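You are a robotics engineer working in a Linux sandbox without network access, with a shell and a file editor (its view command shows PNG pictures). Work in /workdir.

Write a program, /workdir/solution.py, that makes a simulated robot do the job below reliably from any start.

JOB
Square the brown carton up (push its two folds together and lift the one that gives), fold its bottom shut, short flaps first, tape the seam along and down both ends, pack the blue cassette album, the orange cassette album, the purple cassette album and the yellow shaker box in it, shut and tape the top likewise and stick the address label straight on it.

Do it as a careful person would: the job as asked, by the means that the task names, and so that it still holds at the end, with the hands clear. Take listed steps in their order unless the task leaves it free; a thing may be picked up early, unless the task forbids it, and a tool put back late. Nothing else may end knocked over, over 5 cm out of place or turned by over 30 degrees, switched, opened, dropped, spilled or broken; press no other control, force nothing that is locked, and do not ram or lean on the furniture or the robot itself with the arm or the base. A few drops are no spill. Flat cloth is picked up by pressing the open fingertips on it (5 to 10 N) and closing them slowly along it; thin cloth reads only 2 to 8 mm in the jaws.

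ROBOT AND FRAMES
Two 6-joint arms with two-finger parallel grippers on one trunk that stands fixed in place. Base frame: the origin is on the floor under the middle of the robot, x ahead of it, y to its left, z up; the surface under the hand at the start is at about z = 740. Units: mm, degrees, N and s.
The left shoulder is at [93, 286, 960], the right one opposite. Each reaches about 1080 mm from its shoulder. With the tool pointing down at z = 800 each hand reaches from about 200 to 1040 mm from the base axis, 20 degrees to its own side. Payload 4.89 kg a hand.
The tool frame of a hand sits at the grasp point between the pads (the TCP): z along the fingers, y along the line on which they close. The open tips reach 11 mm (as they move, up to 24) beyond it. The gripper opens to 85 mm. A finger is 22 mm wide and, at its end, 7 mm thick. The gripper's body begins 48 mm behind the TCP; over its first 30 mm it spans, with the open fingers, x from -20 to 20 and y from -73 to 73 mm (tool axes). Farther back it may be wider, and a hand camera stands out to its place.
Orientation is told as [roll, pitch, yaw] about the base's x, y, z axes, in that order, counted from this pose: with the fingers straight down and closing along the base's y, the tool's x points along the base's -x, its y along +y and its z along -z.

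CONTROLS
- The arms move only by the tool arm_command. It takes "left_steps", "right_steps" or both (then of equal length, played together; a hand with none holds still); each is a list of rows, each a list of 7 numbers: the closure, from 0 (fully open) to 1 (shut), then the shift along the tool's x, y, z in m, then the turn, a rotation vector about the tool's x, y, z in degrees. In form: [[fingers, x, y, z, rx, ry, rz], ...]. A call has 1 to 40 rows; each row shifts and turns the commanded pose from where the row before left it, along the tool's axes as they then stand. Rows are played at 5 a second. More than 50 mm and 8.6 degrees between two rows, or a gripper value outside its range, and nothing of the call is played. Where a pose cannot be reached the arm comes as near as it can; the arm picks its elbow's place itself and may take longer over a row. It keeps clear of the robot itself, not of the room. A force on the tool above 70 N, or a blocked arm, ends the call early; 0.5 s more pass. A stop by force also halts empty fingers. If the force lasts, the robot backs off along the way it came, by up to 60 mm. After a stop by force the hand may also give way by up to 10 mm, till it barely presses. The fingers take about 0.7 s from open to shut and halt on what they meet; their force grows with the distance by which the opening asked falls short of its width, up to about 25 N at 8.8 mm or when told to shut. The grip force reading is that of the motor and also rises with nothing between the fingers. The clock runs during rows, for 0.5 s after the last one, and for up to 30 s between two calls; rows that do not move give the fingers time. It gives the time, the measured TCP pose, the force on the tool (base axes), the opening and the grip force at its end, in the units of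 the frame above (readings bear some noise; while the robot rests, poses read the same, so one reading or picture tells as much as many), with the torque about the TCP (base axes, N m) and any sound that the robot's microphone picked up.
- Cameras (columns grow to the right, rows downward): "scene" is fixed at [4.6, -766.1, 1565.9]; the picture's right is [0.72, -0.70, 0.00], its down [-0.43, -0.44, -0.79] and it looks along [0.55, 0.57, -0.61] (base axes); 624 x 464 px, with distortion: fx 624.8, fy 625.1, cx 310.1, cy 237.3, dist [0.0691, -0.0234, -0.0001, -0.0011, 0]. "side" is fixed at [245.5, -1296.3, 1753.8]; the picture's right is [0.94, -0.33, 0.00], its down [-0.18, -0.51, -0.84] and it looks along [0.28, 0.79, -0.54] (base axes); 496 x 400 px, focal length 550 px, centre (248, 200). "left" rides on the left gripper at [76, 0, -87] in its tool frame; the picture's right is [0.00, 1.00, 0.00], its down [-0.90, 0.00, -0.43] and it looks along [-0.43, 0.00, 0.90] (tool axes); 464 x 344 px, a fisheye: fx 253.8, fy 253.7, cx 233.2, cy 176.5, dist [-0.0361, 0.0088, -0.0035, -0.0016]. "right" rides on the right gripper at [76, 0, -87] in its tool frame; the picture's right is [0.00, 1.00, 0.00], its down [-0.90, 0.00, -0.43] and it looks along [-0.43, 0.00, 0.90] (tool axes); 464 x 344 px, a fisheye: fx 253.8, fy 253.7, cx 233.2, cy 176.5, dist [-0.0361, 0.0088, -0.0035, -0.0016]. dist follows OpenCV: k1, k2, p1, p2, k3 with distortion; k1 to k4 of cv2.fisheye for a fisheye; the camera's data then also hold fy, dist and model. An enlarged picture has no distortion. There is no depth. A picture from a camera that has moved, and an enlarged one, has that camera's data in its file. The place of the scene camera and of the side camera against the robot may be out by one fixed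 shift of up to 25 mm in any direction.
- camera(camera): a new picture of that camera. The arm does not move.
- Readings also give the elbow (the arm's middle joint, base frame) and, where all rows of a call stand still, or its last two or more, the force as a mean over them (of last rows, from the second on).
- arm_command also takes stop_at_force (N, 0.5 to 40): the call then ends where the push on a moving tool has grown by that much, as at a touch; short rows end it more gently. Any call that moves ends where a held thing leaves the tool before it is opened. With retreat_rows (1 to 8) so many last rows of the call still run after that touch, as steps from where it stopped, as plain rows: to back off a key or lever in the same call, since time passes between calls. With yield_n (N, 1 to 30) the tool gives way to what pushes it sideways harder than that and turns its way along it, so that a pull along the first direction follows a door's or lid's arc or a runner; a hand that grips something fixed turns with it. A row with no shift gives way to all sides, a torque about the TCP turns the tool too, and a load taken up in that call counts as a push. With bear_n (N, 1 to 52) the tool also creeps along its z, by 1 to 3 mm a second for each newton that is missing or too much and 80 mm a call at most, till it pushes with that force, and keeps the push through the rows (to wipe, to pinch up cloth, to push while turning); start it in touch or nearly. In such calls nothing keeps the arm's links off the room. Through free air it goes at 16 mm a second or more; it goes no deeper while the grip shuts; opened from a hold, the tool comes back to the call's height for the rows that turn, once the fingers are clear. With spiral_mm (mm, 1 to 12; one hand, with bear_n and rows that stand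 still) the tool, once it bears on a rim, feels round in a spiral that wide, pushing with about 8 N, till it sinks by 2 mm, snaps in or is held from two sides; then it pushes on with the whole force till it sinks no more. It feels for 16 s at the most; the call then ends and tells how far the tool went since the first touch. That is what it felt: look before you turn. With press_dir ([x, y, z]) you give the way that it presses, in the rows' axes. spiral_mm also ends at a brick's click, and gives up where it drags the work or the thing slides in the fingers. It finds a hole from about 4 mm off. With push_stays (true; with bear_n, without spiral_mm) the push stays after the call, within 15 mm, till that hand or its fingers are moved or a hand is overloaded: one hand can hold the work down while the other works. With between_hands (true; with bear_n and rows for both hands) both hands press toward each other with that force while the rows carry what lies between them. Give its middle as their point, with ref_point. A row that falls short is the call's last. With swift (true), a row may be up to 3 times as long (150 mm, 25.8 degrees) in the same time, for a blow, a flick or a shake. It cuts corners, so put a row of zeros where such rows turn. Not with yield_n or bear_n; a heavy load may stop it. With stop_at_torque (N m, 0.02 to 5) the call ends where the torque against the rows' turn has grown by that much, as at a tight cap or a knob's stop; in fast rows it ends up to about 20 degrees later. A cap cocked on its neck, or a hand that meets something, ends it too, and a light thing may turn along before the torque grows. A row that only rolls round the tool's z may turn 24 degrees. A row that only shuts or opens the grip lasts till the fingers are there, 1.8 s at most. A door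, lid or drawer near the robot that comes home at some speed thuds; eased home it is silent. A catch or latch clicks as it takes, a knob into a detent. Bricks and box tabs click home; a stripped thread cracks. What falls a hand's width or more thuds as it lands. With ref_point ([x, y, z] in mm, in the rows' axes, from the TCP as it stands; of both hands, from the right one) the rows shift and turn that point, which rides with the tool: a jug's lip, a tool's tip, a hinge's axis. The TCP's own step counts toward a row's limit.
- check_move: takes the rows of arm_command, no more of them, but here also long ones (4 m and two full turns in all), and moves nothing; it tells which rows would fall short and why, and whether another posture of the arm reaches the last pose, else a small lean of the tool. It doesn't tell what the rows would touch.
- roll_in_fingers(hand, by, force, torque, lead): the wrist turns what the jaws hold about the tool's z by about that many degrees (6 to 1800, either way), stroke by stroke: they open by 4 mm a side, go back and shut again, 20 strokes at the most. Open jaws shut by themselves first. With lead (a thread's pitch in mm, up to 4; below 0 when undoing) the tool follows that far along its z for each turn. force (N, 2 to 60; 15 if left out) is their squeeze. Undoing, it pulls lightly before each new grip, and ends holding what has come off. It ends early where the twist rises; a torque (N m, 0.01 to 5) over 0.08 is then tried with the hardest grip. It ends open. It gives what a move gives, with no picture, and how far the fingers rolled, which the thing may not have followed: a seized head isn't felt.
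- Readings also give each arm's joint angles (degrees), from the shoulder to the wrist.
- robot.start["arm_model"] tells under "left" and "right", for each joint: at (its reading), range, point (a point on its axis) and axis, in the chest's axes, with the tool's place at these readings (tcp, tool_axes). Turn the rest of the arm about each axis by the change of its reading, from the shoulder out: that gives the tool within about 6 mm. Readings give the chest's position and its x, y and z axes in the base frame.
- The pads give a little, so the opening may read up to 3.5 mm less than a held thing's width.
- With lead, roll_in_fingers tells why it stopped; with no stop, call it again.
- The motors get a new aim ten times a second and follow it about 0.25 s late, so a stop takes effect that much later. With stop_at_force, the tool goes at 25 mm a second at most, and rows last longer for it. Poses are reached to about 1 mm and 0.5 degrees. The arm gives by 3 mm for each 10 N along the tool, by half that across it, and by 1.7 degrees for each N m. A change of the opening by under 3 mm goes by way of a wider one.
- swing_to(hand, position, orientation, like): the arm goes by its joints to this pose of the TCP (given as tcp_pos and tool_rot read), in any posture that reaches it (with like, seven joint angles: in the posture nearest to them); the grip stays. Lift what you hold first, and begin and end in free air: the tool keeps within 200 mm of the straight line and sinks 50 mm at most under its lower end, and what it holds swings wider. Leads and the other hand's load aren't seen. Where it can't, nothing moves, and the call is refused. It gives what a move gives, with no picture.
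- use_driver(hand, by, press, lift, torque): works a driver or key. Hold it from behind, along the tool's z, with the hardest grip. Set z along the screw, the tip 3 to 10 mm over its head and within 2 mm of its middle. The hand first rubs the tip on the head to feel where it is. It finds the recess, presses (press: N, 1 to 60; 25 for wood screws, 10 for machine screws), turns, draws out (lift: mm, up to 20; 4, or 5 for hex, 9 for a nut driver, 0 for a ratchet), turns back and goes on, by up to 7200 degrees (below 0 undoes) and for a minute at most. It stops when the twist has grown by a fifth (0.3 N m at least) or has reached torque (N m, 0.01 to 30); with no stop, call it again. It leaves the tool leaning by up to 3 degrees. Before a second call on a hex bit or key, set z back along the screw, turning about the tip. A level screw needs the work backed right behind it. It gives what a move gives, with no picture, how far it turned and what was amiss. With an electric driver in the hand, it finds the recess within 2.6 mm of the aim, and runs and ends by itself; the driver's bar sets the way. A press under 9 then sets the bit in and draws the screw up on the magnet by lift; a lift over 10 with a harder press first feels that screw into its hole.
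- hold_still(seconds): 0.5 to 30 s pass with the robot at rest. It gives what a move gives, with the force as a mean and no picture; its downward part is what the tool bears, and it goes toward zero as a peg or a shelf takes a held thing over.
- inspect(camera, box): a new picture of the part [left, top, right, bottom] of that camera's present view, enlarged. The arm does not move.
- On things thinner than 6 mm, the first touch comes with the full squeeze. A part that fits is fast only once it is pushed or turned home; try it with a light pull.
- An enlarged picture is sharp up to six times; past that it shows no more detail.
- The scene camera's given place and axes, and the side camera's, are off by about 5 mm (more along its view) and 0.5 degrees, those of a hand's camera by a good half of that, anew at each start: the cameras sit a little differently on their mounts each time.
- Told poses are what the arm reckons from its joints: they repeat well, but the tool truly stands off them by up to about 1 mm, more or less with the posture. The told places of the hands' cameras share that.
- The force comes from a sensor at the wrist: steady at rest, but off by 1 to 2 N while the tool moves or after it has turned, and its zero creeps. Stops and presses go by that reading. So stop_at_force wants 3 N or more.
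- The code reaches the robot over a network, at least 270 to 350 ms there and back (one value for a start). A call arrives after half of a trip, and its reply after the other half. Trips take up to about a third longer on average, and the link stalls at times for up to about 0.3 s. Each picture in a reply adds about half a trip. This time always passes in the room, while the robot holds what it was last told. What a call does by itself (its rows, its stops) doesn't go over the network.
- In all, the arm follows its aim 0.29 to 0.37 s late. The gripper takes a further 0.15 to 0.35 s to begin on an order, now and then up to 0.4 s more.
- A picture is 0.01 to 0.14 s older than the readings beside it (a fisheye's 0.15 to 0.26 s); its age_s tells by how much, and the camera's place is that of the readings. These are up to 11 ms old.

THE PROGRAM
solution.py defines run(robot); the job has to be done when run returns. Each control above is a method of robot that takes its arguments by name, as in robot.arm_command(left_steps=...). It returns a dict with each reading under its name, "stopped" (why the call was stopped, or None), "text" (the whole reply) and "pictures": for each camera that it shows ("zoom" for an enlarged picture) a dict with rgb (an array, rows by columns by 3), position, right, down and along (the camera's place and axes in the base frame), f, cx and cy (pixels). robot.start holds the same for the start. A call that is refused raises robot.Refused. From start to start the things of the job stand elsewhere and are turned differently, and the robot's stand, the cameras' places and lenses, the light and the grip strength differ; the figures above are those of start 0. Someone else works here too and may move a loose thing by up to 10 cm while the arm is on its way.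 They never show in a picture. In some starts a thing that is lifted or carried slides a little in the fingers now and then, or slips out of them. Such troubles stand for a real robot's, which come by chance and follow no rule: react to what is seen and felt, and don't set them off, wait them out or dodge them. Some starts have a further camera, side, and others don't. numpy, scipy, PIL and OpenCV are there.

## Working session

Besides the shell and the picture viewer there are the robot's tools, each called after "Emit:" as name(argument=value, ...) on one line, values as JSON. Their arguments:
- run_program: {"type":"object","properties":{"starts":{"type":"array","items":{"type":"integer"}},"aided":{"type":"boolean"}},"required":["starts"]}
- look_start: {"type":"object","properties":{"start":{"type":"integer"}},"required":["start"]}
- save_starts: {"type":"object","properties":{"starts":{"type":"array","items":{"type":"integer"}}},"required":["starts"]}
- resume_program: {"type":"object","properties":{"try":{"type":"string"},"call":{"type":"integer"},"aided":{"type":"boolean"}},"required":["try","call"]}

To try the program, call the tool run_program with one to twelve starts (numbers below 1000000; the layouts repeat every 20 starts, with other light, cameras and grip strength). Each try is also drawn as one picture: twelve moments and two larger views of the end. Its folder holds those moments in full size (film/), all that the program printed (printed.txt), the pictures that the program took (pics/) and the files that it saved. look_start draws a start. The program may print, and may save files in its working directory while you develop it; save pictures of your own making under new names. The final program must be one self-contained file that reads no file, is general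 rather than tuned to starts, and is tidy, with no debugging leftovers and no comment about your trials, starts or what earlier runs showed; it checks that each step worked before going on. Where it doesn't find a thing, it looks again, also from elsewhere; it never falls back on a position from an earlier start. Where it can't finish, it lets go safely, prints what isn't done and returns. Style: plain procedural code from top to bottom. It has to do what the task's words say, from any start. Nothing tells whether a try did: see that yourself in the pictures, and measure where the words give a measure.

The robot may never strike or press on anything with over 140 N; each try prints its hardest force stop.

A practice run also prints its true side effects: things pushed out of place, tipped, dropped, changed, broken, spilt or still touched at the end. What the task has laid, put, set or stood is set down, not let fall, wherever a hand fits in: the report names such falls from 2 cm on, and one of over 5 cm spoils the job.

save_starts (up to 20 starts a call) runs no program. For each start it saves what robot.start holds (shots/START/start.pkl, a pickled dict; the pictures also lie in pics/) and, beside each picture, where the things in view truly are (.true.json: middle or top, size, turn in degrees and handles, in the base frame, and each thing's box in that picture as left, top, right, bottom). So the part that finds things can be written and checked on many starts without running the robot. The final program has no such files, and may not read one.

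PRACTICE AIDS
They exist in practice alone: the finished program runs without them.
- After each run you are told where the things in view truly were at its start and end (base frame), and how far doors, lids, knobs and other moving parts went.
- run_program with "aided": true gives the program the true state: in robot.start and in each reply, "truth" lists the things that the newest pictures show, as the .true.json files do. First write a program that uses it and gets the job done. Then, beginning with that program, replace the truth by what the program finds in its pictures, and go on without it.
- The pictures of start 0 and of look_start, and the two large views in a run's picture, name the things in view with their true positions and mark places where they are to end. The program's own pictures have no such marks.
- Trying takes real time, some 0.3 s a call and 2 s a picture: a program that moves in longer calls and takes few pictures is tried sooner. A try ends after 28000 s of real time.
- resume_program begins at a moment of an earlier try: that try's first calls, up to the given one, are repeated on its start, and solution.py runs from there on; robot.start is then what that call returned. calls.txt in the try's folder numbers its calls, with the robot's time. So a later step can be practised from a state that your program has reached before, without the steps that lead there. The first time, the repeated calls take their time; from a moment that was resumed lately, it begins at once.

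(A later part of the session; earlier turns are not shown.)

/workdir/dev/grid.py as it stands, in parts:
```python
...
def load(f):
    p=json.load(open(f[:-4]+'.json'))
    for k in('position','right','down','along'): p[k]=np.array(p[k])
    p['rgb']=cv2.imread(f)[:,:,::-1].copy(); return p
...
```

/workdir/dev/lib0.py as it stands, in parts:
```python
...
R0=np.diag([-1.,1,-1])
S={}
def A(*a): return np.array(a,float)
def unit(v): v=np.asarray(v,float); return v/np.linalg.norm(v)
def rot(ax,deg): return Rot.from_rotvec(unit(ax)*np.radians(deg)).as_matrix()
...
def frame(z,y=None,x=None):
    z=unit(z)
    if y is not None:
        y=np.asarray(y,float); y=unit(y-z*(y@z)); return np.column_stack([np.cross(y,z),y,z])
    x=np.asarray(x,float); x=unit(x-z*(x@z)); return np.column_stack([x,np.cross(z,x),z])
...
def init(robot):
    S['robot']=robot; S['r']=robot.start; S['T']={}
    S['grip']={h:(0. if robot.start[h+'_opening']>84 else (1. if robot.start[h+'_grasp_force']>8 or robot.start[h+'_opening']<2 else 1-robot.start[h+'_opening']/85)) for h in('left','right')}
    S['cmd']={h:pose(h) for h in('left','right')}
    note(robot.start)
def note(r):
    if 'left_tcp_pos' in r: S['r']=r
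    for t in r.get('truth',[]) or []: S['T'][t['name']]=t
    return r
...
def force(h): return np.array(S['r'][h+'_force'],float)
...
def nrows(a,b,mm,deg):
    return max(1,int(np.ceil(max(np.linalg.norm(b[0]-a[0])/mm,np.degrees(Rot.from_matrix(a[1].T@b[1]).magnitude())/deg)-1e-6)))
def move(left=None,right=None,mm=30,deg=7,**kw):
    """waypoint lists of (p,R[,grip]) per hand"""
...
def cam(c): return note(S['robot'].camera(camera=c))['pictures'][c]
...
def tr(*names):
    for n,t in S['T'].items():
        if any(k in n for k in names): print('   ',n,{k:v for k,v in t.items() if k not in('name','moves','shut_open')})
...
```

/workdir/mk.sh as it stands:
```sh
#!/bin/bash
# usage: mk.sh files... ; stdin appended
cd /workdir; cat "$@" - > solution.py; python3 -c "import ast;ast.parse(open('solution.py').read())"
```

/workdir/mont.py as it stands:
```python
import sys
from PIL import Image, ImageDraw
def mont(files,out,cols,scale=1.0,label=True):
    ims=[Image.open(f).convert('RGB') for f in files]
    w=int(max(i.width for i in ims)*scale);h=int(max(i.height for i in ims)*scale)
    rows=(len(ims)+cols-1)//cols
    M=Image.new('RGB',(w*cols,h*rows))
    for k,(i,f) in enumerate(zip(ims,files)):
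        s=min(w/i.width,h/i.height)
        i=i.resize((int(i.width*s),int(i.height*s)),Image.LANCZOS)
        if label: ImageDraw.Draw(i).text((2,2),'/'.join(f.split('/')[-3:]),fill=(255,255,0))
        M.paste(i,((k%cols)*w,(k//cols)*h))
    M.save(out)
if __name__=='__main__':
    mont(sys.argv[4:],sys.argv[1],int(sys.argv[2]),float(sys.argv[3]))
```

View /tmp/a.png

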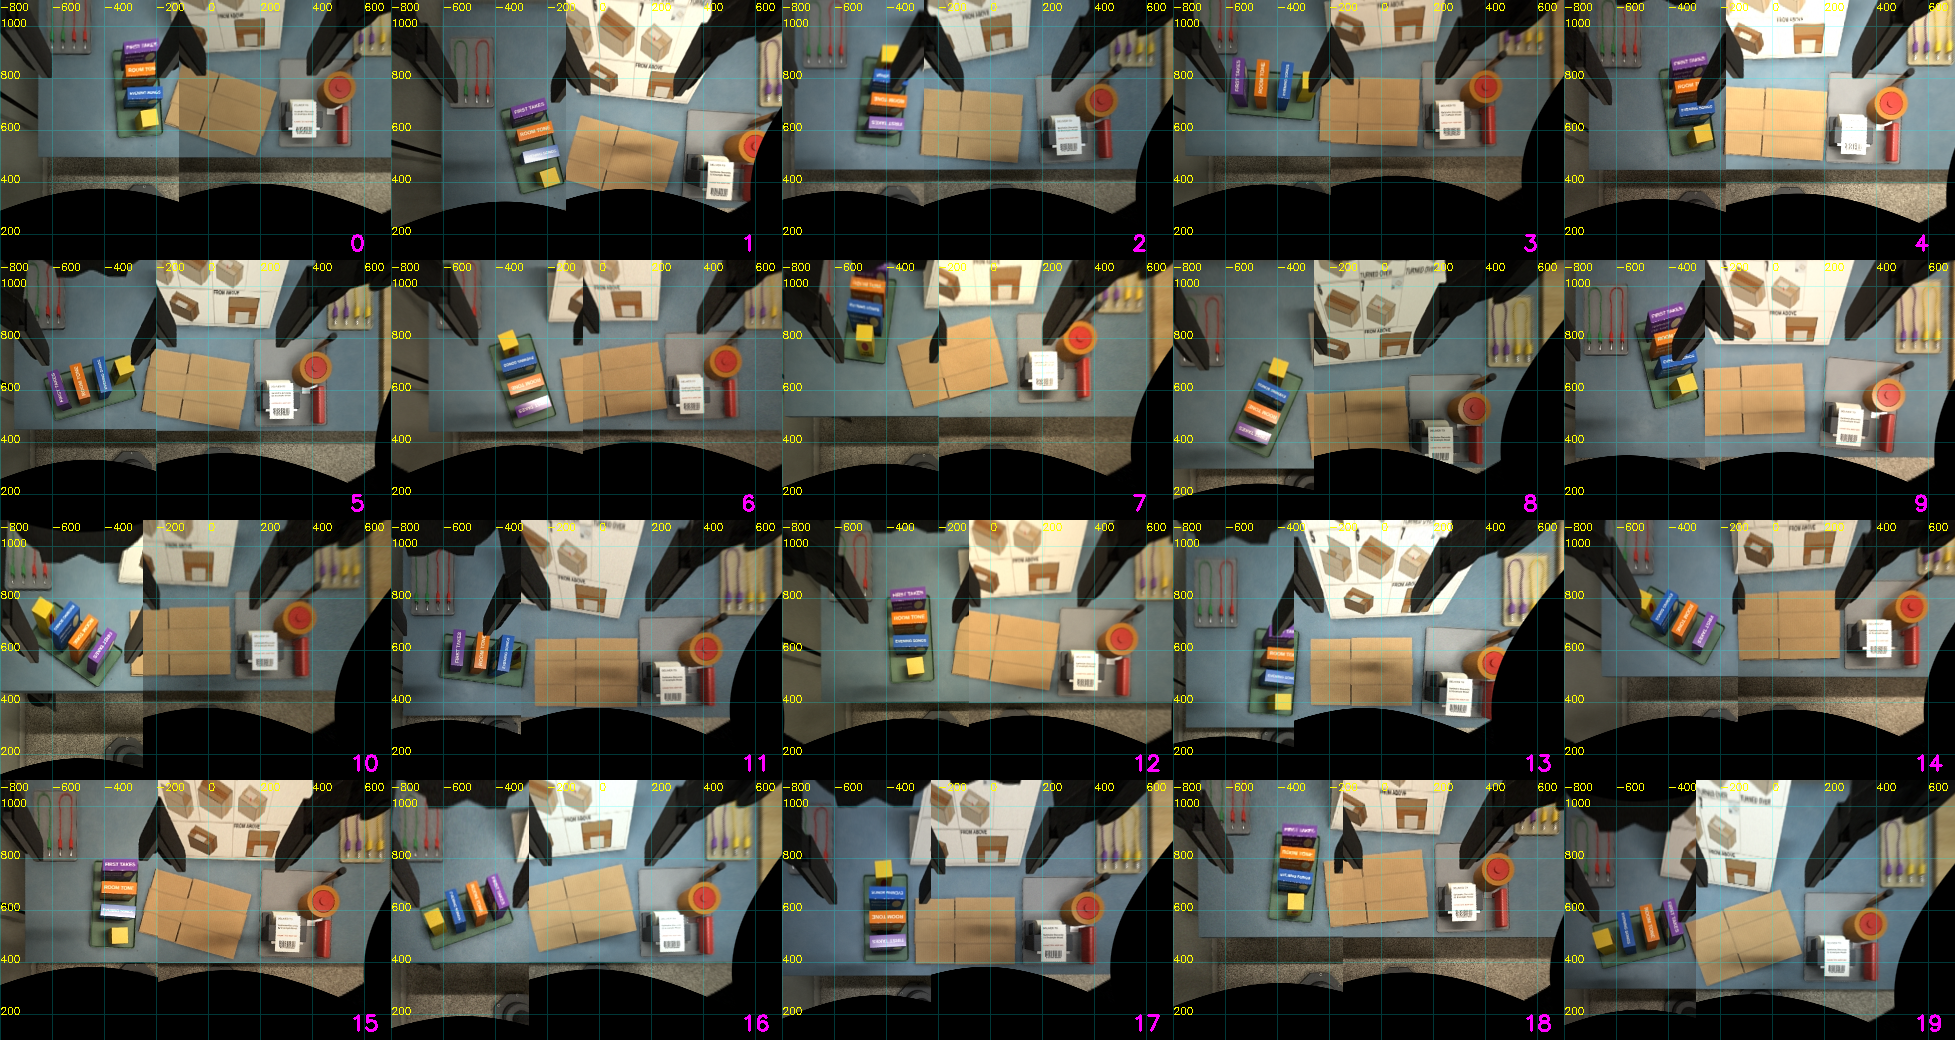

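```bash
cd /workdir; cat > dev/kin.py <<'E'
import sys; sys.path.insert(0,'/workdir/dev')
from lib0 import *
M=pickle.load(open('/workdir/shots/0/start.pkl','rb'))['arm_model']
def rodr(a,t):
    K=np.array([[0,-a[2],a[1]],[a[2],0,-a[0]],[-a[1],a[0],0]]); return np.eye(3)+np.sin(t)*K+(1-np.cos(t))*K@K
def fk(h,q):
    m=M[h]; R=np.eye(3); t=A(0,0,960); P=[];AX=[]
    for i in range(7):
        a=A(*m['axis'][i]); p=A(*m['point'][i]); P.append(R@p+t); AX.append(R@a)
        if i==2: continue
        Q=rodr(unit(a),np.radians(q[i]-m['at'][i])); t=t+R@(p-Q@p); R=R@Q
    return R@A(*m['tcp'])+t,R@np.array(m['tool_axes']).T,np.array(P),np.array(AX)
def ik(h,p,R,q):
    q=np.array(q,float)
    for it in range(40):
        pp,RR,P,AX=fk(h,q); e=np.r_[(p-pp)/300,Rot.from_matrix(R@RR.T).as_rotvec()]
        if np.linalg.norm(e)<1e-3: return q,True
        J=np.vstack([np.cross(AX,pp-P).T/300,AX.T]); d=J.T@np.linalg.solve(J@J.T+1e-4*np.eye(6),e)
        q+=np.degrees(d*min(1,.3/np.abs(d).max()))
    return q,False
def track(h,q,wps):
    out=[]; p0,Ra=fk(h,q)[:2]
    for p,R in wps:
        n=nrows((p0,Ra),(p,R),40,10); rv=Rot.from_matrix(Ra.T@R).as_rotvec(); ok=True
        for i in range(1,n+1):
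            q,o=ik(h,p0+(p-p0)*i/n,Ra@Rot.from_rotvec(rv*i/n).as_matrix(),q); ok&=o
            rg=np.array(M[h]['range']); ok&=bool(np.all(q>=rg[:,0]-1e-6) and np.all(q<=rg[:,1]+1e-6))
        out.append((q,ok)); p0,Ra=p,R
    return out
def caps(h,q):
    p,R,P,AX=fk(h,q); z=R[:,2]; x=R[:,0]; y=R[:,1]; s=1 if h=='left' else -1; a=AX[1]*s
    W=p-242*z; W1=P[5]; F=P[4]
    return dict(base=(P[0]-150*Z,P[0]+20*Z,65),upper=(P[1],P[3]-131*a,58),elbow=(P[3]-150*a,P[3],60),fore=(P[3],F,42),w1=(F+20*a,W1,42),w2=(W1-unit(W-W1)*20,W,42),w3=(W-20*z,p-140*z,40),
      palm=(p-70*z-55*y,p-70*z+55*y,22),fing=(p-40*z,p+10*z,16),cam=(p-101*z+82*x,p-120*z+35*x,18),box=(p-102*z-38*x,p-102*z,24))
def segd(a,b,c,d):
    s=np.linspace(0,1,12)[:,None]; P=a+(b-a)*s; t=np.clip((P-c)@(d-c)/((d-c)@(d-c)+1e-9),0,1)[:,None]
    return np.linalg.norm(P-c-(d-c)*t,axis=1).min()
def clear(C1,C2,skip=()):
    return min((round(segd(*C1[i][:2],*C2[j][:2])-C1[i][2]-C2[j][2]),i,j) for i in C1 for j in C2)
def selfclear(C):
    return min(clear({k:C[k] for k in('base','upper')},{k:C[k] for k in('w1','w2','w3','palm','cam')}),clear({'fore':C['fore']},{k:C[k] for k in('w3','palm','cam','fing')}))
HOME={h:A(*M[h]['at']) for h in M}
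E
python3 - <<'E'
import sys; sys.path.insert(0,'dev')
from kin import *
np.set_printoptions(precision=0)
e=-Y;n=X
for c,yc in [(490,130),(490,-70),(710,130),(710,-70)]:
  for t in (35,45):
    Q={}
    for h,s in(('left',-1),('right',1)):
        a=np.radians(50); d=e*np.cos(a)+Z*np.sin(a); tt=np.radians(t)
        R1=frame(n*np.sin(tt)-d*np.cos(tt),x=-n); R2=frame(n*np.sin(tt)-Z*np.cos(tt),x=-n); R3=rot(Y,90)@R2
        p=A(c,yc,740)+e*115*s
        w=[(p-110*n+Z*65,R1),(p-110*n+Z*85,R2),(p+Z*240,R3),(p+Z*240,rot(Z,65)@R3)]
        Q[h]=track(h,HOME[h],w)
    for (a,o),(b,o2) in zip(Q['left'],Q['right']):
        print(c,yc,t,a,o,b,o2,clear(caps('left',a),caps('right',b)),selfclear(caps('left',a)))
E
```

```text
490 130 35 [ 37.  31.   0. 148. 191. 140.  18.] True [ 37.  43.   0. 140. 234.  86.  52.] True (86, 'w3', 'palm') (47, 'fore', 'w3')
490 130 35 [ 12.  20.   0. 162. 217.  97.  10.] True [ 51.  27.   0. 128. 179. 116.  45.] True (76, 'palm', 'palm') (9, 'upper', 'w2')
490 130 35 [ 4. 30.  0. 79. 54. 87.  2.] True [25. 46.  0. 53. 46. 70. 15.] True (76, 'palm', 'palm') (79, 'fore', 'w3')
490 130 35 [-16.  11.   0. 108.  76.  52.  34.] True [ 40.  53.   0.  40.  41. 110. -15.] True (47, 'cam', 'w3') (71, 'fore', 'w3')
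490 130 45 [ 38.  43.   0. 150. 220. 142.   7.] True [ 43.  48.   0. 138. 243.  99.  56.] True (90, 'elbow', 'elbow') (38, 'fore', 'cam')
490 130 45 [ 14.  40.   0. 164. 248. 100.  10.] True [ 54.  33.   0. 129. 192. 125.  44.] True (76, 'palm', 'palm') (2, 'upper', 'w3')
490 130 45 [ 4. 24.  0. 85. 64. 87.  3.] True [25. 39.  0. 61. 58. 72. 19.] True (76, 'palm', 'palm') (79, 'fore', 'w3')
490 130 45 [-13.   7.   0. 110.  85.  56.  42.] True [ 40.  45.   0.  52.  54. 108. -19.] True (57, 'cam', 'w2') (72, 'fore', 'w3')
490 -70 35 [ 56.  33.   0. 118. 141. 140.  47.] True [ -9.  63.   0. 166. 266.  53.  18.] False (86, 'w3', 'palm') (41, 'fore', 'palm')
490 -70 35 [ 45.  24.   0. 136. 186. 114.  40.] True [ 26.  20.   0. 155. 207. 104.  21.] False (76, 'palm', 'palm') (71, 'fore', 'w3')
490 -70 35 [20. 41.  0. 62. 49. 74. 12.] True [ 9. 32.  0. 76. 53. 83.  5.] True (76, 'palm', 'palm') (76, 'fore', 'w3')
490 -70 35 [  7.  15.   0. 107.  98.  39.  60.] True [ 27.  30.   0.  80.  62. 120. -24.] True (47, 'cam', 'w3') (68, 'fore', 'w3')
490 -70 45 [ 58.  36.   0. 123. 159. 147.  41.] True [ -4.  76.   0. 162. 290.  60.  28.] False (98, 'w3', 'palm') (31, 'fore', 'palm')
490 -70 45 [ 49.  31.   0. 138. 202. 122.  39.] True [ 29.  33.   0. 156. 230. 110.  21.] False (76, 'palm', 'palm') (65, 'fore', 'w3')
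490 -70 45 [21. 35.  0. 69. 60. 75. 15.] True [ 9. 26.  0. 82. 63. 83.  7.] True (76, 'palm', 'palm') (77, 'fore', 'w3')
490 -70 45 [  9.  13.   0. 107. 105.  47.  69.] True [ 26.  24.   0.  86.  72. 117. -30.] True (57, 'cam', 'w2') (70, 'fore', 'w3')
710 130 35 [ 22.  41.   0. 122. 191. 134.  -3.] True [ 22.  46.   0. 117. 212.  74.  42.] True (86, 'w3', 'palm') (42, 'fore', 'cam')
710 130 35 [  6.  28.   0. 132. 195.  93.   5.] True [ 34.  38.   0. 106. 175. 109.  29.] True (76, 'palm', 'palm') (76, 'fore', 'w3')
710 130 35 [ 3. 74.  0. -2. 17. 88.  2.] False [19. 68.  0. 14. 29. 74. 11.] False (130, 'palm', 'palm') (80, 'fore', 'w3')
710 130 35 [-11. 103.   0. -67.  -4.  48.  38.] False [ 32.  68.   0.  14.  33. 117. -21.] False (64, 'cam', 'w3') (70, 'fore', 'w3')
710 130 45 [ 21.  46.   0. 124. 213. 133. -13.] True [ 26.  50.   0. 116. 223.  84.  46.] True (98, 'w3', 'palm') (35, 'fore', 'cam')
710 130 45 [  6.  34.   0. 135. 214.  94.   4.] True [ 36.  42.   0. 109. 190. 115.  27.] True (76, 'palm', 'palm') (65, 'fore', 'w3')
710 130 45 [ 3. 60.  0. 22. 37. 88.  2.] True [20. 74.  0. -2. 29. 76. 14.] False (112, 'palm', 'palm') (80, 'fore', 'w3')
710 130 45 [-9. 35.  0. 70. 77. 54. 46.] True [ 31.  74.   0.  -2.  33. 113. -26.] False (57, 'cam', 'w3') (71, 'fore', 'w3')
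710 -70 35 [ 39.  45.   0.  99. 154. 140.  22.] True [ -4.  41.   0. 133. 215.  56.  22.] True (86, 'w3', 'palm') (47, 'fore', 'w3')
710 -70 35 [ 29.  35.   0. 114. 180. 106.  24.] True [ 14.  30.   0. 127. 192.  98.  11.] True (76, 'palm', 'palm') (76, 'fore', 'w3')
710 -70 35 [16. 78.  0. -7. 17. 77.  9.] False [  7.  78.   0. -10.  13.  84.   4.] False (105, 'palm', 'palm') (77, 'fore', 'w3')
710 -70 35 [  5. 104.   0. -65.  12.  40.  57.] False [ 20.  61.   0.  26.  41. 125. -30.] False (47, 'cam', 'w2') (68, 'fore', 'w3')
710 -70 45 [ 40.  49.   0. 103. 177. 143.  10.] True [ -1.  47.   0. 134. 233.  62.  30.] True (98, 'w3', 'palm') (40, 'fore', 'cam')
710 -70 45 [ 31.  40.   0. 116. 196. 111.  23.] True [ 15.  35.   0. 130. 210. 100.  10.] True (76, 'palm', 'palm') (73, 'fore', 'w3')
710 -70 45 [16. 65.  0. 15. 36. 79. 11.] False [ 7. 68.  0.  7. 30. 85.  5.] True (98, 'palm', 'palm') (78, 'fore', 'w3')
710 -70 45 [ 7. 40.  0. 66. 88. 48. 65.] False [ 19.  52.   0.  40.  57. 121. -36.] False (57, 'cam', 'w2') (70, 'fore', 'w3')
```

```bash
cd /workdir; cat >> dev/lib0.py <<'E'
def ang():
    return ' '.join('%s=%.0f'%(''.join(w[0] for w in n.split()[2:]).replace('f','',0)[:2],t['now']) for n,t in sorted(S['T'].items()) if 'now' in t and 'carton' in n and any(t2['name']==n for t2 in S['r'].get('truth',[])))
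def st(tag):
    r=S['r']; print(tag,'STOP' if r['stopped'] else '',*['%s%s F%s o%.0f'%(h[0],np.round(r[h+'_tcp_pos']).astype(int),A(*r[h+'_force']),r[h+'_opening']) for h in('left','right')],ang())
def cur(h): return S['cmd'][h][0].copy()
def curR(h): return S['cmd'][h][1].copy()
E
./mk.sh dev/lib0.py <<'E'
def run(robot):
    init(robot); S['grip']={'left':.3,'right':.3}
    T=S['T']; ya=np.radians(-88)
    e=A(np.cos(ya),np.sin(ya),0); n=np.cross(Z,e)
    c=A(564,106,742); a=np.radians(74); d=e*np.cos(a)+Z*np.sin(a); tt=np.radians(40)
    move(left=(cur('left')*A(1,1,0)+Z*980,None),right=(cur('right')*A(1,1,0)+Z*980,None))
    R1=frame(n*np.sin(tt)-d*np.cos(tt),x=-n)
    P={h:c+e*115*s+d*72-n*115 for h,s in(('left',-1),('right',1))}
    move(**{h:[(P[h]-R1[:,2]*190,R1,.5),(P[h],R1)] for h in P}); cam('side'); st('at')
    move(**{h:[(P[h],R1,1)] for h in P}); st('shut')
    def W(C,Q,tw):
        # C: centre, Q: rotation of lying frame, tw: opening angle
        a=np.radians(tw); d=-Y*np.cos(a)+Z*np.sin(a)
        R=frame(X*np.sin(tt)-d*np.cos(tt),x=-X)
        return {h:[(C+Q@(-Y*115*s-5*d-X*115),Q@R)] for h,s in(('left',-1),('right',1))}
    move(**W(A(560,70,860),np.eye(3),90),mm=15,deg=4); st('sq')
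    for k in (30,60,90): move(**W(A(560,70,910),rot(Y,k),90),mm=20,deg=5); st(k)
    cam('side')
    for k in (120,140,155,140,120,100,90): move(**W(A(560,70,910),rot(Y,90),k),mm=20,deg=5); st(k); print(S['r']['left_torque'],S['r']['right_torque'])
    move(**W(A(560,70,868),rot(Y,90),90),mm=10); st('down')
    move(**{h:[(None,None,.6)] for h in P}); st('open')
    move(**{h:[(cur(h)+Z*80,None)] for h in P}); cam('side'); st('up'); tr('inside')
    note(robot.hold_still(seconds=20)); st('20s')
E
```

```text
(no output)
```

Emit:
resume_program(try="011_start9", call=27, aided=true)

```text
start 9: the program ran to its end; ended at 136 s after 21 calls; force stops 0; side effects: none; picture: runs/012_start9/film.png
truly, at the start (base frame, mm): brown carton middle [561.0, 154.0, 742.0], turned -88.0 degrees; blue cassette album middle [673.0, 403.0, 780.0], turned -78.0 degrees; brown carton inside top [519.0, 152.0, 821.0], turned -88.0 degrees; orange cassette album middle [745.0, 420.0, 780.0], turned -76.0 degrees; purple cassette album middle [817.0, 438.0, 780.0], turned -74.0 degrees; yellow shaker box middle [600.0, 375.0, 778.0], turned -72.0 degrees; address label middle [469.0, -247.0, 819.0], turned -95.0 degrees; brown carton back wall middle [568.0, -1.0, 751.0], turned to 178.0 degrees (shut 90.0, open 0.0); brown carton right wall middle [569.0, -39.0, 744.0], turned to 2.0 degrees (shut 90.0, open 0.0); brown carton back bottom flap middle [480.0, -5.0, 751.0], turned to 0.0 degrees (shut 90.0, open 0.0); brown carton right bottom flap middle [486.0, -42.0, 744.0], turned to -0.0 degrees (shut 90.0, open 0.0); brown carton back top flap middle [655.0, 3.0, 751.0], turned to 0.0 degrees (shut 90.0, open 0.0); brown carton right top flap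 middle [653.0, -35.0, 744.0], turned to -0.0 degrees (shut 90.0, open 0.0); order tray middle [712.0, 412.0, 746.0], turned -76.0 degrees; label feeder middle [495.0, -249.0, 781.0], turned -95.0 degrees; red patch plug middle [788.0, 579.0, 751.0], turned -90.0 degrees
truly, at the end (base frame, mm): brown carton middle [479.0, 66.0, 866.0], turned -90.0 degrees; blue cassette album middle [673.0, 403.0, 780.0], turned -78.0 degrees; brown carton inside top [558.0, 67.0, 909.0], turned -90.0 degrees; orange cassette album middle [745.0, 420.0, 780.0], turned -76.0 degrees; purple cassette album middle [817.0, 438.0, 780.0], turned -74.0 degrees; yellow shaker box middle [600.0, 375.0, 778.0], turned -72.0 degrees; address label middle [469.0, -247.0, 819.0], turned -95.0 degrees; brown carton left bottom flap middle [557.0, 183.0, 950.0], turned to 0.2 degrees (shut 90.0, open 0.0); brown carton right bottom flap middle [559.0, -50.0, 950.0], turned to 1.0 degrees (shut 90.0, open 0.0); brown carton front bottom flap middle [478.0, 66.0, 954.0], turned to -1.5 degrees (shut 90.0, open 0.0); brown carton back bottom flap middle [638.0, 66.0, 954.0], turned to -1.1 degrees (shut 90.0, open 0.0); brown carton left wall middle [557.0, 183.0, 866.0], turned to 89.5 degrees (shut 90.0, open 0.0); brown carton right wall middle [559.0, -50.0, 866.0], turned to 89.5 degrees (shut 90.0, open 0.0); brown carton back wall middle [637.0, 66.0, 866.0], turned to 90.5 degrees (shut 90.0, open 0.0); brown carton left top flap middle [557.0, 183.0, 783.0], turned to 0.0 degrees (shut 90.0, open 0.0); brown carton right top flap middle [559.0, -50.0, 783.0], turned to 0.0 degrees (shut 90.0, open 0.0)
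truly, parts that move: brown carton back wall turns from 90 (shut) to 0 (open) degrees: 178 at the start, 45 to 178 on the way, 90.5 at the end; brown carton right wall turns from 90 (shut) to 0 (open) degrees: 2 at the start, 2 to 135 on the way, 89.5 at the end; brown carton back bottom flap turns from 90 (shut) to 0 (open) degrees: 0 at the start, -1.1 to 0 on the way, -1.1 at the end; brown carton right bottom flap turns from 90 (shut) to 0 (open) degrees: -0 at the start, -0.1 to 9.6 on the way, 1 at the end; brown carton back top flap turns from 90 (shut) to 0 (open) degrees: 0 at the start, 0 to 0 on the way, 0 at the end; brown carton right top flap turns from 90 (shut) to 0 (open) degrees: -0 at the start, -0 to -0 on the way, 0 at the end; brown carton left wall turns from 90 (shut) to 0 (open) degrees: 2 at the start, 2 to 135 on the way, 89.5 at the end; brown carton left top flap turns from 90 (shut) to 0 (open) degrees: 0 at the start, 0 to 0 on the way, 0 at the end
] F[-1.6  2.9  3.6] o4 r[454 -33 812] F[-2.3 -0.9  6.6] o4 bb=0 bw=107 fb=2 lb=2 lt=0 lw=73 rb=0 rt=0 rw=73
sq  l[445 186 854] F[-1.2  2.5 -0.7] o4 r[445 -46 854] F[-1.8 -3.   1.4] o4 bb=0 bw=90 fb=1 lb=1 lt=0 lw=90 rb=1 rt=0 rw=90
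30  l[458 186 962] F[-1.   2.4 -0.9] o4 r[458 -46 962] F[-1.2 -4.2  0.2] o4 bb=0 bw=90 fb=1 lb=1 lt=0 lw=90 rb=1 rt=0 rw=90
60  l[ 497  186 1007] F[-0.9  3.  -1.1] o4 r[ 498  -46 1007] F[ 0.3 -4.5 -0.7] o4 bb=0 bw=90 fb=1 lb=1 lt=0 lw=90 rb=1 rt=0 rw=90
90  l[ 554  185 1025] F[ 0.6  2.4 -1.1] o4 r[ 555  -46 1025] F[ 1.  -4.6 -1.9] o4 bb=0 bw=90 fb=1 lb=2 lt=0 lw=90 rb=0 rt=0 rw=90
120  l[ 555  183 1024] F[-0.6  2.3  0.1] o4 r[ 556  -48 1025] F[ 2.1 -5.8 -2.4] o4 bb=0 bw=60 fb=1 ft=0 lb=2 lt=0 lw=120 rb=-0 rt=0 rw=120
[0.4, 0.15, -0.22] [-0.21, 0.12, -0.16]
140  l[ 554  180 1024] F[-5.8 -1.5  0.7] o5 r[ 558  -49 1025] F[ 6.8 -1.2 -2.2] o5 bb=-0 bw=45 fb=1 lb=2 lt=0 lw=135 rb=1 rt=0 rw=135
[0.47, 0.1, -0.93] [-0.26, 0.08, -0.63]
155  l[ 553  177 1023] F[-11.1 -10.7  -1.7] o14 r[ 560  -47 1026] F[12.7  6.2 -0.6] o12 bb=-0 bw=45 fb=-5 lb=2 lt=0 lw=135 rb=10 rt=0 rw=135
[0.68, 0.03, -1.37] [0.17, 0.2, -1.5]
140  l[ 555  181 1024] F[-4.9 -1.7 -0.1] o5 r[ 558  -49 1024] F[ 5.7 -3.1 -2.7] o5 bb=-1 bw=45 fb=-2 lb=3 lt=0 lw=135 rb=2 rt=0 rw=135
[0.39, 0.13, -0.66] [-0.14, 0.08, -0.58]
120  l[ 555  183 1025] F[-0.2  2.2 -0.1] o4 r[ 556  -49 1025] F[ 1.6 -6.1 -2.6] o4 bb=-1 bw=61 fb=-2 ft=0 lb=2 lt=0 lw=119 rb=0 rt=0 rw=119
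[0.43, 0.25, -0.25] [-0.25, 0.06, -0.13]
100  l[ 555  184 1025] F[ 0.6  3.1 -0.2] o4 r[ 555  -47 1025] F[ 1.5 -6.  -2.2] o4 bb=-1 bw=81 fb=-2 ft=0 lb=2 lt=0 lw=99 rb=1 rt=0 rw=99
[0.42, 0.22, -0.11] [-0.25, 0.16, -0.07]
90  l[ 554  185 1024] F[ 0.7  2.6 -1.1] o4 r[ 555  -46 1025] F[ 1.5 -5.5 -2.2] o4 bb=-1 bw=90 fb=-2 ft=0 lb=2 lt=0 lw=90 rb=0 rt=0 rw=90
[0.36, 0.38, -0.06] [-0.18, 0.1, -0.03]
down  l[554 184 992] F[ 0.3 -1.9 25. ] o4 r[555 -48 986] F[ 1.8 -9.4  6.3] o4 bb=-1 bw=91 fb=-2 ft=2 lb=0 lt=0 lw=89 rb=2 rt=0 rw=89
open  l[555 185 992] F[ 0.3 -0.5 -0.4] o34 r[555 -48 986] F[ 1.6 -2.1 -1.2] o34 bb=-1 bw=90 fb=-2 ft=1 lb=0 lt=0 lw=90 rb=1 rt=0 rw=90
up  l[ 554  185 1063] F[ 1.  -1.  -0.4] o34 r[ 555  -45 1063] F[ 1.6 -1.9 -1.8] o34 bb=-1 bw=90 fb=-2 ft=1 lb=0 lt=0 lw=90 rb=1 rt=0 rw=90
    brown carton inside {'top': [584.0, 14.0, 950.0], 'size': [218.0, 143.0], 'yaw': -89.0}
20s  l[ 554  185 1063] F[ 0.8 -1.2 -0.6] o34 r[ 555  -45 1063] F[ 1.8 -1.7 -1.9] o34 bb=-1 bw=90 fb=-2 ft=1 lb=0 lt=0 lw=90 rb=1 rt=0 rw=90
```

```bash
cd /workdir
./mk.sh dev/lib0.py <<'E'
def run(robot):
    init(robot); S['grip']={'left':.6,'right':.6}
    T=S['T']; C=A(558,66.5,910)
    sg={'left':1,'right':-1}
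    RR={h:frame(rot(X,-15*s)@-Z,x=Y*s) for h,s in sg.items()}
    def short(h,a,r=50):
        s=sg[h]; a=np.radians(a); d=-Y*s*np.sin(a)+Z*np.cos(a); nn=Y*s*np.cos(a)+Z*np.sin(a)
        tip=C+Y*s*116.8+d*r+nn*1.8; R=RR[h]
        return (tip-R[:,2]*24.5+nn*abs(nn@R[:,0])*10,R,1)
    move(**{h:[(short(h,0)[0]+Z*120+Y*s*15,RR[h],1),(short(h,0)[0]+Y*s*15,RR[h],1)] for h,s in sg.items()}); cam('side'); st('pre')
    for seq in ([0,15,30],[45,60],[75,90],[80],[70],[60],[50,40,30],[45,60,75,90,105,120],[105,90],[75],[60],[45]):
        move(**{h:[short(h,a) for a in seq] for h in sg},mm=10); st(seq[-1])
    for seq in ([60,75,90,105,120,135],[120,105,90],[75],[60],[45]):
        move(**{h:[short(h,a) for a in seq] for h in sg},mm=10); st(seq[-1])
    move(**{h:[(cur(h)+Z*100,None)] for h in sg}); cam('side'); st('up'); cam('left')
E
```

```text
(no output)
```

Emit:
resume_program(try="012_start9", call=48, aided=true)

```text
start 9: the program ran to its end; ended at 175 s after 22 calls; force stops 0; side effects: none; picture: runs/013_start9/film.png
truly, at the start (base frame, mm): brown carton middle [561.0, 154.0, 742.0], turned -88.0 degrees; blue cassette album middle [673.0, 403.0, 780.0], turned -78.0 degrees; brown carton inside top [519.0, 152.0, 821.0], turned -88.0 degrees; orange cassette album middle [745.0, 420.0, 780.0], turned -76.0 degrees; purple cassette album middle [817.0, 438.0, 780.0], turned -74.0 degrees; yellow shaker box middle [600.0, 375.0, 778.0], turned -72.0 degrees; address label middle [469.0, -247.0, 819.0], turned -95.0 degrees; brown carton back wall middle [568.0, -1.0, 751.0], turned to 178.0 degrees (shut 90.0, open 0.0); brown carton right wall middle [569.0, -39.0, 744.0], turned to 2.0 degrees (shut 90.0, open 0.0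); brown carton back bottom flap middle [480.0, -5.0, 751.0], turned to 0.0 degrees (shut 90.0, open 0.0); brown carton right bottom flap middle [486.0, -42.0, 744.0], turned to -0.0 degrees (shut 90.0, open 0.0); brown carton back top flap middle [655.0, 3.0, 751.0], turned to 0.0 degrees (shut 90.0, open 0.0); brown carton right top flap middle [653.0, -35.0, 744.0], turned to -0.0 degrees (shut 90.0, open 0.0); order tray middle [712.0, 412.0, 746.0], turned -76.0 degrees; label feeder middle [495.0, -249.0, 781.0], turned -95.0 degrees; red patch plug middle [788.0, 579.0, 751.0], turned -90.0 degrees
truly, at the end (base frame, mm): brown carton middle [477.0, 71.0, 866.0], turned -89.0 degrees; blue cassette album middle [673.0, 403.0, 780.0], turned -78.0 degrees; brown carton inside top [556.0, 72.0, 909.0], turned -89.0 degrees; orange cassette album middle [745.0, 420.0, 780.0], turned -76.0 degrees; purple cassette album middle [817.0, 438.0, 780.0], turned -74.0 degrees; yellow shaker box middle [600.0, 375.0, 778.0], turned -72.0 degrees; address label middle [469.0, -247.0, 819.0], turned -95.0 degrees; brown carton left bottom flap middle [553.0, 148.0, 924.0], turned to 69.9 degrees (shut 90.0, open 0.0); brown carton right bottom flap middle [559.0, -11.0, 923.0], turned to 71.7 degrees (shut 90.0, open 0.0); brown carton back bottom flap middle [636.0, 66.0, 954.0], turned to -1.4 degrees (shut 90.0, open 0.0); brown carton front bottom flap middle [476.0, 71.0, 954.0], turned to -1.5 degrees (shut 90.0, open 0.0); brown carton right wall middle [558.0, -48.0, 866.0], turned to 87.5 degrees (shut 90.0, open 0.0); brown carton left wall middle [555.0, 185.0, 866.0], turned to 87.5 degrees (shut 90.0, open 0.0); brown carton back wall middle [635.0, 66.0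, 866.0], turned to 92.5 degrees (shut 90.0, open 0.0); brown carton right top flap middle [558.0, -48.0, 783.0], turned to 0.0 degrees (shut 90.0, open 0.0); brown carton left top flap middle [555.0, 185.0, 783.0], turned to 0.0 degrees (shut 90.0, open 0.0)
truly, parts that move: brown carton back wall turns from 90 (shut) to 0 (open) degrees: 178 at the start, 45 to 178 on the way, 92.5 at the end; brown carton right wall turns from 90 (shut) to 0 (open) degrees: 2 at the start, 2 to 135 on the way, 87.5 at the end; brown carton back bottom flap turns from 90 (shut) to 0 (open) degrees: 0 at the start, -1.9 to 0 on the way, -1.4 at the end; brown carton right bottom flap turns from 90 (shut) to 0 (open) degrees: -0 at the start, -0 to 136.7 on the way, 71.7 at the end; brown carton back top flap turns from 90 (shut) to 0 (open) degrees: 0 at the start, 0 to 0.4 on the way, 0.3 at the end; brown carton right top flap turns from 90 (shut) to 0 (open) degrees: -0 at the start, -0 to -0 on the way, 0 at the end; brown carton left wall turns from 90 (shut) to 0 (open) degrees: 115.1 at the start, 68.7 to 135 on the way, 87.5 at the end; brown carton left bottom flap turns from 90 (shut) to 0 (open) degrees: 0 at the start, 0 to 133.7 on the way, 69.9 at the end
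o0 r[558 -83 983] F[-0.8  0.5  0.3] o0 bb=-2 bt=0 bw=91 fb=-1 lb=1 lt=0 lw=89 rb=1 rt=0 rw=89
30  l[558 173 982] F[-0.7  3.7 -1.2] o0 r[559 -41 981] F[-0.7 -4.2  0.1] o0 bb=-1 bw=93 fb=-1 ft=1 lb=32 lt=0 lw=87 rb=27 rt=0 rw=87
60  l[558 149 963] F[-2.6  3.3  0.6] o0 r[559 -16 964] F[-0.5 -3.8  2.3] o0 bb=-1 bw=93 fb=-1 ft=1 lb=61 lt=0 lw=87 rb=57 rt=0 rw=87
90  l[559 140 939] F[-0.3  1.6  3.8] o0 r[559  -7 940] F[-1.  -2.6  5.6] o0 bb=-1 bt=0 bw=92 fb=-2 lb=88 lt=0 lw=88 rb=87 rt=0 rw=88
80  l[558 141 945] F[-1.6 -1.  -0.6] o0 r[558  -8 946] F[-0.3 -0.5  2.9] o0 bb=-1 bt=0 bw=92 fb=-2 lb=80 lt=0 lw=88 rb=78 rt=0 rw=88
70  l[558 144 953] F[-1.1 -1.  -0.7] o0 r[558 -11 953] F[-0.5 -1.2  1.2] o0 bb=-1 bt=0 bw=92 fb=-2 lb=71 lt=0 lw=88 rb=69 rt=0 rw=88
60  l[558 149 962] F[-1.2 -0.8 -0.9] o0 r[558 -16 962] F[-0.6  0.2  0.4] o0 bb=-1 bt=0 bw=92 fb=-2 lb=62 lt=0 lw=88 rb=59 rt=0 rw=88
30  l[558 173 981] F[-1.7 -1.7 -2.2] o0 r[558 -40 980] F[-0.9  0.8  0.1] o0 bb=-1 bw=92 fb=-2 ft=1 lb=44 lt=0 lw=88 rb=44 rt=0 rw=88
120  l[558 142 917] F[-1.  -0.9  3.6] o0 r[558  -9 918] F[-0.4  0.6  5.1] o0 bb=-1 bt=0 bw=92 fb=-2 lb=119 lt=0 lw=88 rb=121 rt=0 rw=88
90  l[558 140 937] F[-1.3 -1.4  0.2] o0 r[558  -7 937] F[-0.3  1.   1.7] o0 bb=-1 bt=0 bw=92 fb=-2 lb=91 lt=0 lw=88 rb=91 rt=0 rw=88
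75  l[558 143 948] F[-1.3 -1.4 -1.7] o0 r[558  -9 948] F[-1.1 -0.1 -0.1] o0 bb=-1 bt=0 bw=92 fb=-2 lb=76 lt=0 lw=88 rb=75 rt=0 rw=88
60  l[558 148 961] F[-1.7 -1.9 -1.9] o0 r[559 -15 962] F[-0.7  1.  -0.5] o0 bb=-1 bt=0 bw=93 fb=-2 lb=62 lt=0 lw=87 rb=63 rt=0 rw=87
45  l[558 160 973] F[-0.4 -1.6 -2.1] o0 r[558 -26 973] F[-0.7  0.4 -0.4] o0 bb=-1 bw=93 fb=-2 ft=1 lb=61 lt=0 lw=87 rb=63 rt=0 rw=87
135  l[559 147 906] F[-1.2 -2.4  2.8] o0 r[558 -13 907] F[-0.7  1.8  4.8] o0 bb=-1 bt=0 bw=92 fb=-2 lb=134 lt=0 lw=88 rb=137 rt=0 rw=88
90  l[558 140 937] F[-1.  -0.9 -1.4] o0 r[558  -7 937] F[-1.2  0.   0.7] o0 bb=-1 bt=0 bw=92 fb=-2 lb=92 lt=0 lw=88 rb=92 rt=0 rw=88
75  l[559 142 948] F[-2.  -1.4 -2.1] o0 r[559  -9 948] F[-1.   0.3 -0.2] o0 bb=-1 bt=0 bw=92 fb=-2 lb=76 lt=0 lw=88 rb=75 rt=0 rw=88
60  l[558 149 961] F[-1.5 -1.4 -2.2] o0 r[559 -15 962] F[-0.3  0.6  0.2] o0 bb=-1 bt=0 bw=92 fb=-2 lb=70 lt=0 lw=88 rb=72 rt=0 rw=88
45  l[558 160 973] F[-1.5 -1.5 -2. ] o0 r[558 -26 973] F[-0.5  1.1  0. ] o0 bb=-1 bw=92 fb=-2 ft=1 lb=70 lt=0 lw=88 rb=72 rt=0 rw=88
up  l[ 558  160 1073] F[-1.  -1.4 -1.3] o0 r[ 558  -26 1073] F[-1.1  0.1 -0.5] o0 bb=-1 bt=0 bw=92 fb=-2 lb=70 lt=0 lw=88 rb=72 rt=0 rw=88
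```

```bash
cd /workdir; tail -4 runs/012_start9/calls.txt; head -3 runs/012_start9/calls.txt
```

```text
45 112.3 s arm_command
46 113.9 s arm_command
47 114.2 s camera
48 135.3 s hold_still
1 4.3 s arm_command
2 6.0 s arm_command
3 7.3 s arm_command
```

```bash
cd /workdir
./mk.sh dev/lib0.py <<'E'
def run(robot):
    init(robot)
    T=S['T']; C=A(556,68.5,914)
    sg={'left':-1,'right':1}
    RR={h:rot(Y,22*s)@R0 for h,s in sg.items()}
    def lng(h,a,r=50):
        s=sg[h]; a=np.radians(a); d=-X*s*np.sin(a)+Z*np.cos(a); nn=X*s*np.cos(a)+Z*np.sin(a)
        tip=C+X*s*78.8+d*r+nn*1.8; R=RR[h]
        return (tip-R[:,2]*24.5+nn*abs(nn@R[:,0])*10,R,1)
    move(**{h:[(lng(h,0)[0]+Z*100+X*s*25,RR[h],1),(lng(h,0)[0]+X*s*15,RR[h],1)] for h,s in sg.items()}); cam('side'); st('pre')
    for seq in ([0,5],[10],[15],[20],[30],[45],[60],[75,88],[75,60,45,30]):
        move(**{h:[lng(h,a) for a in seq] for h in sg},mm=10); st(seq[-1])
        if seq[-1] in(20,88): cam('side')
        if np.linalg.norm(force('left'))>30: break
    move(**{h:[(cur(h)+Z*100,None)] for h in sg}); cam('side'); st('up'); cam('left')
E
```

```text
(no output)
```

Emit:
resume_program(try="013_start9", call=70, aided=true)

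```text
start 9: the program ran to its end; ended at 197 s after 16 calls; force stops 0; side effects: none; picture: runs/014_start9/film.png
truly, at the start (base frame, mm): brown carton middle [561.0, 154.0, 742.0], turned -88.0 degrees; blue cassette album middle [673.0, 403.0, 780.0], turned -78.0 degrees; brown carton inside top [519.0, 152.0, 821.0], turned -88.0 degrees; orange cassette album middle [745.0, 420.0, 780.0], turned -76.0 degrees; purple cassette album middle [817.0, 438.0, 780.0], turned -74.0 degrees; yellow shaker box middle [600.0, 375.0, 778.0], turned -72.0 degrees; address label middle [469.0, -247.0, 819.0], turned -95.0 degrees; brown carton back wall middle [568.0, -1.0, 751.0], turned to 178.0 degrees (shut 90.0, open 0.0); brown carton right wall middle [569.0, -39.0, 744.0], turned to 2.0 degrees (shut 90.0, open 0.0); brown carton back bottom flap middle [480.0, -5.0, 751.0], turned to 0.0 degrees (shut 90.0, open 0.0); brown carton right bottom flap middle [486.0, -42.0, 744.0], turned to -0.0 degrees (shut 90.0, open 0.0); brown carton back top flap middle [655.0, 3.0, 751.0], turned to 0.0 degrees (shut 90.0, open 0.0); brown carton right top flap middle [653.0, -35.0, 744.0], turned to -0.0 degrees (shut 90.0, open 0.0); order tray middle [712.0, 412.0, 746.0], turned -76.0 degrees; label feeder middle [495.0, -249.0, 781.0], turned -95.0 degrees; red patch plug middle [788.0, 579.0, 751.0], turned -90.0 degrees
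truly, at the end (base frame, mm): brown carton middle [477.0, 71.0, 866.0], turned -89.0 degrees; blue cassette album middle [673.0, 403.0, 780.0], turned -78.0 degrees; brown carton inside top [556.0, 72.0, 909.0], turned -89.0 degrees; orange cassette album middle [745.0, 420.0, 780.0], turned -76.0 degrees; purple cassette album middle [817.0, 438.0, 780.0], turned -74.0 degrees; yellow shaker box middle [600.0, 375.0, 778.0], turned -72.0 degrees; address label middle [469.0, -247.0, 819.0], turned -95.0 degrees; brown carton back bottom flap middle [636.0, 66.0, 954.0], turned to -1.4 degrees (shut 90.0, open 0.0); brown carton front bottom flap middle [476.0, 71.0, 954.0], turned to -1.5 degrees (shut 90.0, open 0.0); brown carton right bottom flap middle [559.0, -11.0, 923.0], turned to 71.7 degrees (shut 90.0, open 0.0); brown carton left bottom flap middle [553.0, 148.0, 924.0], turned to 69.9 degrees (shut 90.0, open 0.0); brown carton back wall middle [635.0, 66.0, 866.0], turned to 92.5 degrees (shut 90.0, open 0.0); brown carton right wall middle [558.0, -48.0, 866.0], turned to 87.5 degrees (shut 90.0, open 0.0); brown carton left wall middle [555.0, 185.0, 866.0], turned to 87.5 degrees (shut 90.0, open 0.0); brown carton back top flap middle [635.0, 66.0, 779.0], turned to 0.3 degrees (shut 90.0, open 0.0); brown carton right top flap middle [558.0, -48.0, 783.0], turned to 0.0 degrees (shut 90.0, open 0.0)
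truly, parts that move: brown carton back wall turns from 90 (shut) to 0 (open) degrees: 178 at the start, 90.9 to 178 on the way, 92.5 at the end; brown carton right wall turns from 90 (shut) to 0 (open) degrees: 2 at the start, 2 to 89.1 on the way, 87.5 at the end; brown carton back bottom flap turns from 90 (shut) to 0 (open) degrees: 0 at the start, -1.5 to 0 on the way, -1.4 at the end; brown carton right bottom flap turns from 90 (shut) to 0 (open) degrees: -0 at the start, -0 to 136.7 on the way, 71.7 at the end; brown carton back top flap turns from 90 (shut) to 0 (open) degrees: 0 at the start, 0 to 0.3 on the way, 0.3 at the end; brown carton right top flap turns from 90 (shut) to 0 (open) degrees: -0 at the start, -0 to -0 on the way, 0 at the end; brown carton left bottom flap turns from 90 (shut) to 0 (open) degrees: 0.6 at the start, 0.6 to 133.7 on the way, 69.9 at the end; brown carton front bottom flap turns from 90 (shut) to 0 (open) degrees: -1.4 at the start, -1.5 to -1.4 on the way, -1.5 at the end
pre  l[ 442   75 1086] F[-1.4 -0.3  0.7] o0 r[ 663   55 1085] F[-0.3 -0.8 -0.1] o0 bb=-1 bt=0 bw=92 fb=-2 ft=1 lb=70 lw=88 rb=72 rw=88
5  l[ 461   72 1086] F[-1.1 -0.9 -0.5] o0 r[ 644   51 1083] F[-0.1 -0.8 -0.3] o0 bb=-1 bt=0 bw=92 fb=-2 ft=1 lb=70 lw=88 rb=72 rw=88
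10  l[ 466   72 1086] F[-1.8 -1.2 -1. ] o0 r[ 639   50 1083] F[ 0.3 -0.4  0. ] o0 bb=-1 bt=0 bw=92 fb=-2 ft=1 lb=70 lw=88 rb=72 rw=88
15  l[ 471   72 1087] F[-2.  -1.1 -0.2] o0 r[ 634   49 1083] F[ 0.2 -0.7 -0.5] o0 bb=-1 bt=0 bw=92 fb=-2 ft=1 lb=70 lw=88 rb=72 rw=88
20  l[ 476   71 1086] F[-1.4 -0.6 -0.2] o0 r[ 630   48 1082] F[ 0.5 -0.8 -0.7] o0 bb=-1 bt=0 bw=92 fb=-2 ft=1 lb=70 lw=88 rb=72 rw=88
30  l[ 485   70 1083] F[-1.7 -1.1  0.2] o0 r[ 620   46 1079] F[ 0.5 -1.  -0.3] o0 bb=-1 bt=0 bw=92 fb=-2 ft=1 lb=70 lw=88 rb=72 rw=88
45  l[ 498   68 1074] F[-1.4 -0.9 -0.1] o0 r[ 608   44 1069] F[ 0.  -1.1 -0.5] o0 bb=-1 bt=0 bw=92 fb=-2 ft=1 lb=70 lw=88 rb=72 rw=88
60  l[ 508   68 1063] F[-1.5 -1.8  0.2] o0 r[ 598   44 1057] F[ 0.4 -1.  -0.2] o0 bb=-1 bt=0 bw=92 fb=-2 ft=1 lb=70 lw=88 rb=72 rw=88
88  l[ 516   66 1043] F[-1.5 -0.6  0.2] o0 r[ 591   43 1036] F[ 0.2 -0.8  0.1] o0 bb=-1 bt=0 bw=92 fb=-2 ft=1 lb=70 lw=88 rb=72 rw=88
30  l[ 485   70 1082] F[-0.6 -1.7  0.7] o0 r[ 620   46 1078] F[ 0.1 -0.6 -0.8] o0 bb=-1 bt=0 bw=92 fb=-2 ft=1 lb=70 lw=88 rb=72 rw=88
up  l[ 486   69 1182] F[-1.  -1.  -0.3] o0 r[ 614   39 1169] F[ 0.  -0.9 -0.6] o0 bb=-1 bt=0 bw=92 fb=-2 lb=70 lw=88 rb=72 rt=0 rw=88
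```

```bash
cd /workdir; python3 mont.py /tmp/a.png 3 1 $(ls runs/014_start9/pics/*.png | tail -5)
```

```text
(no output)
```

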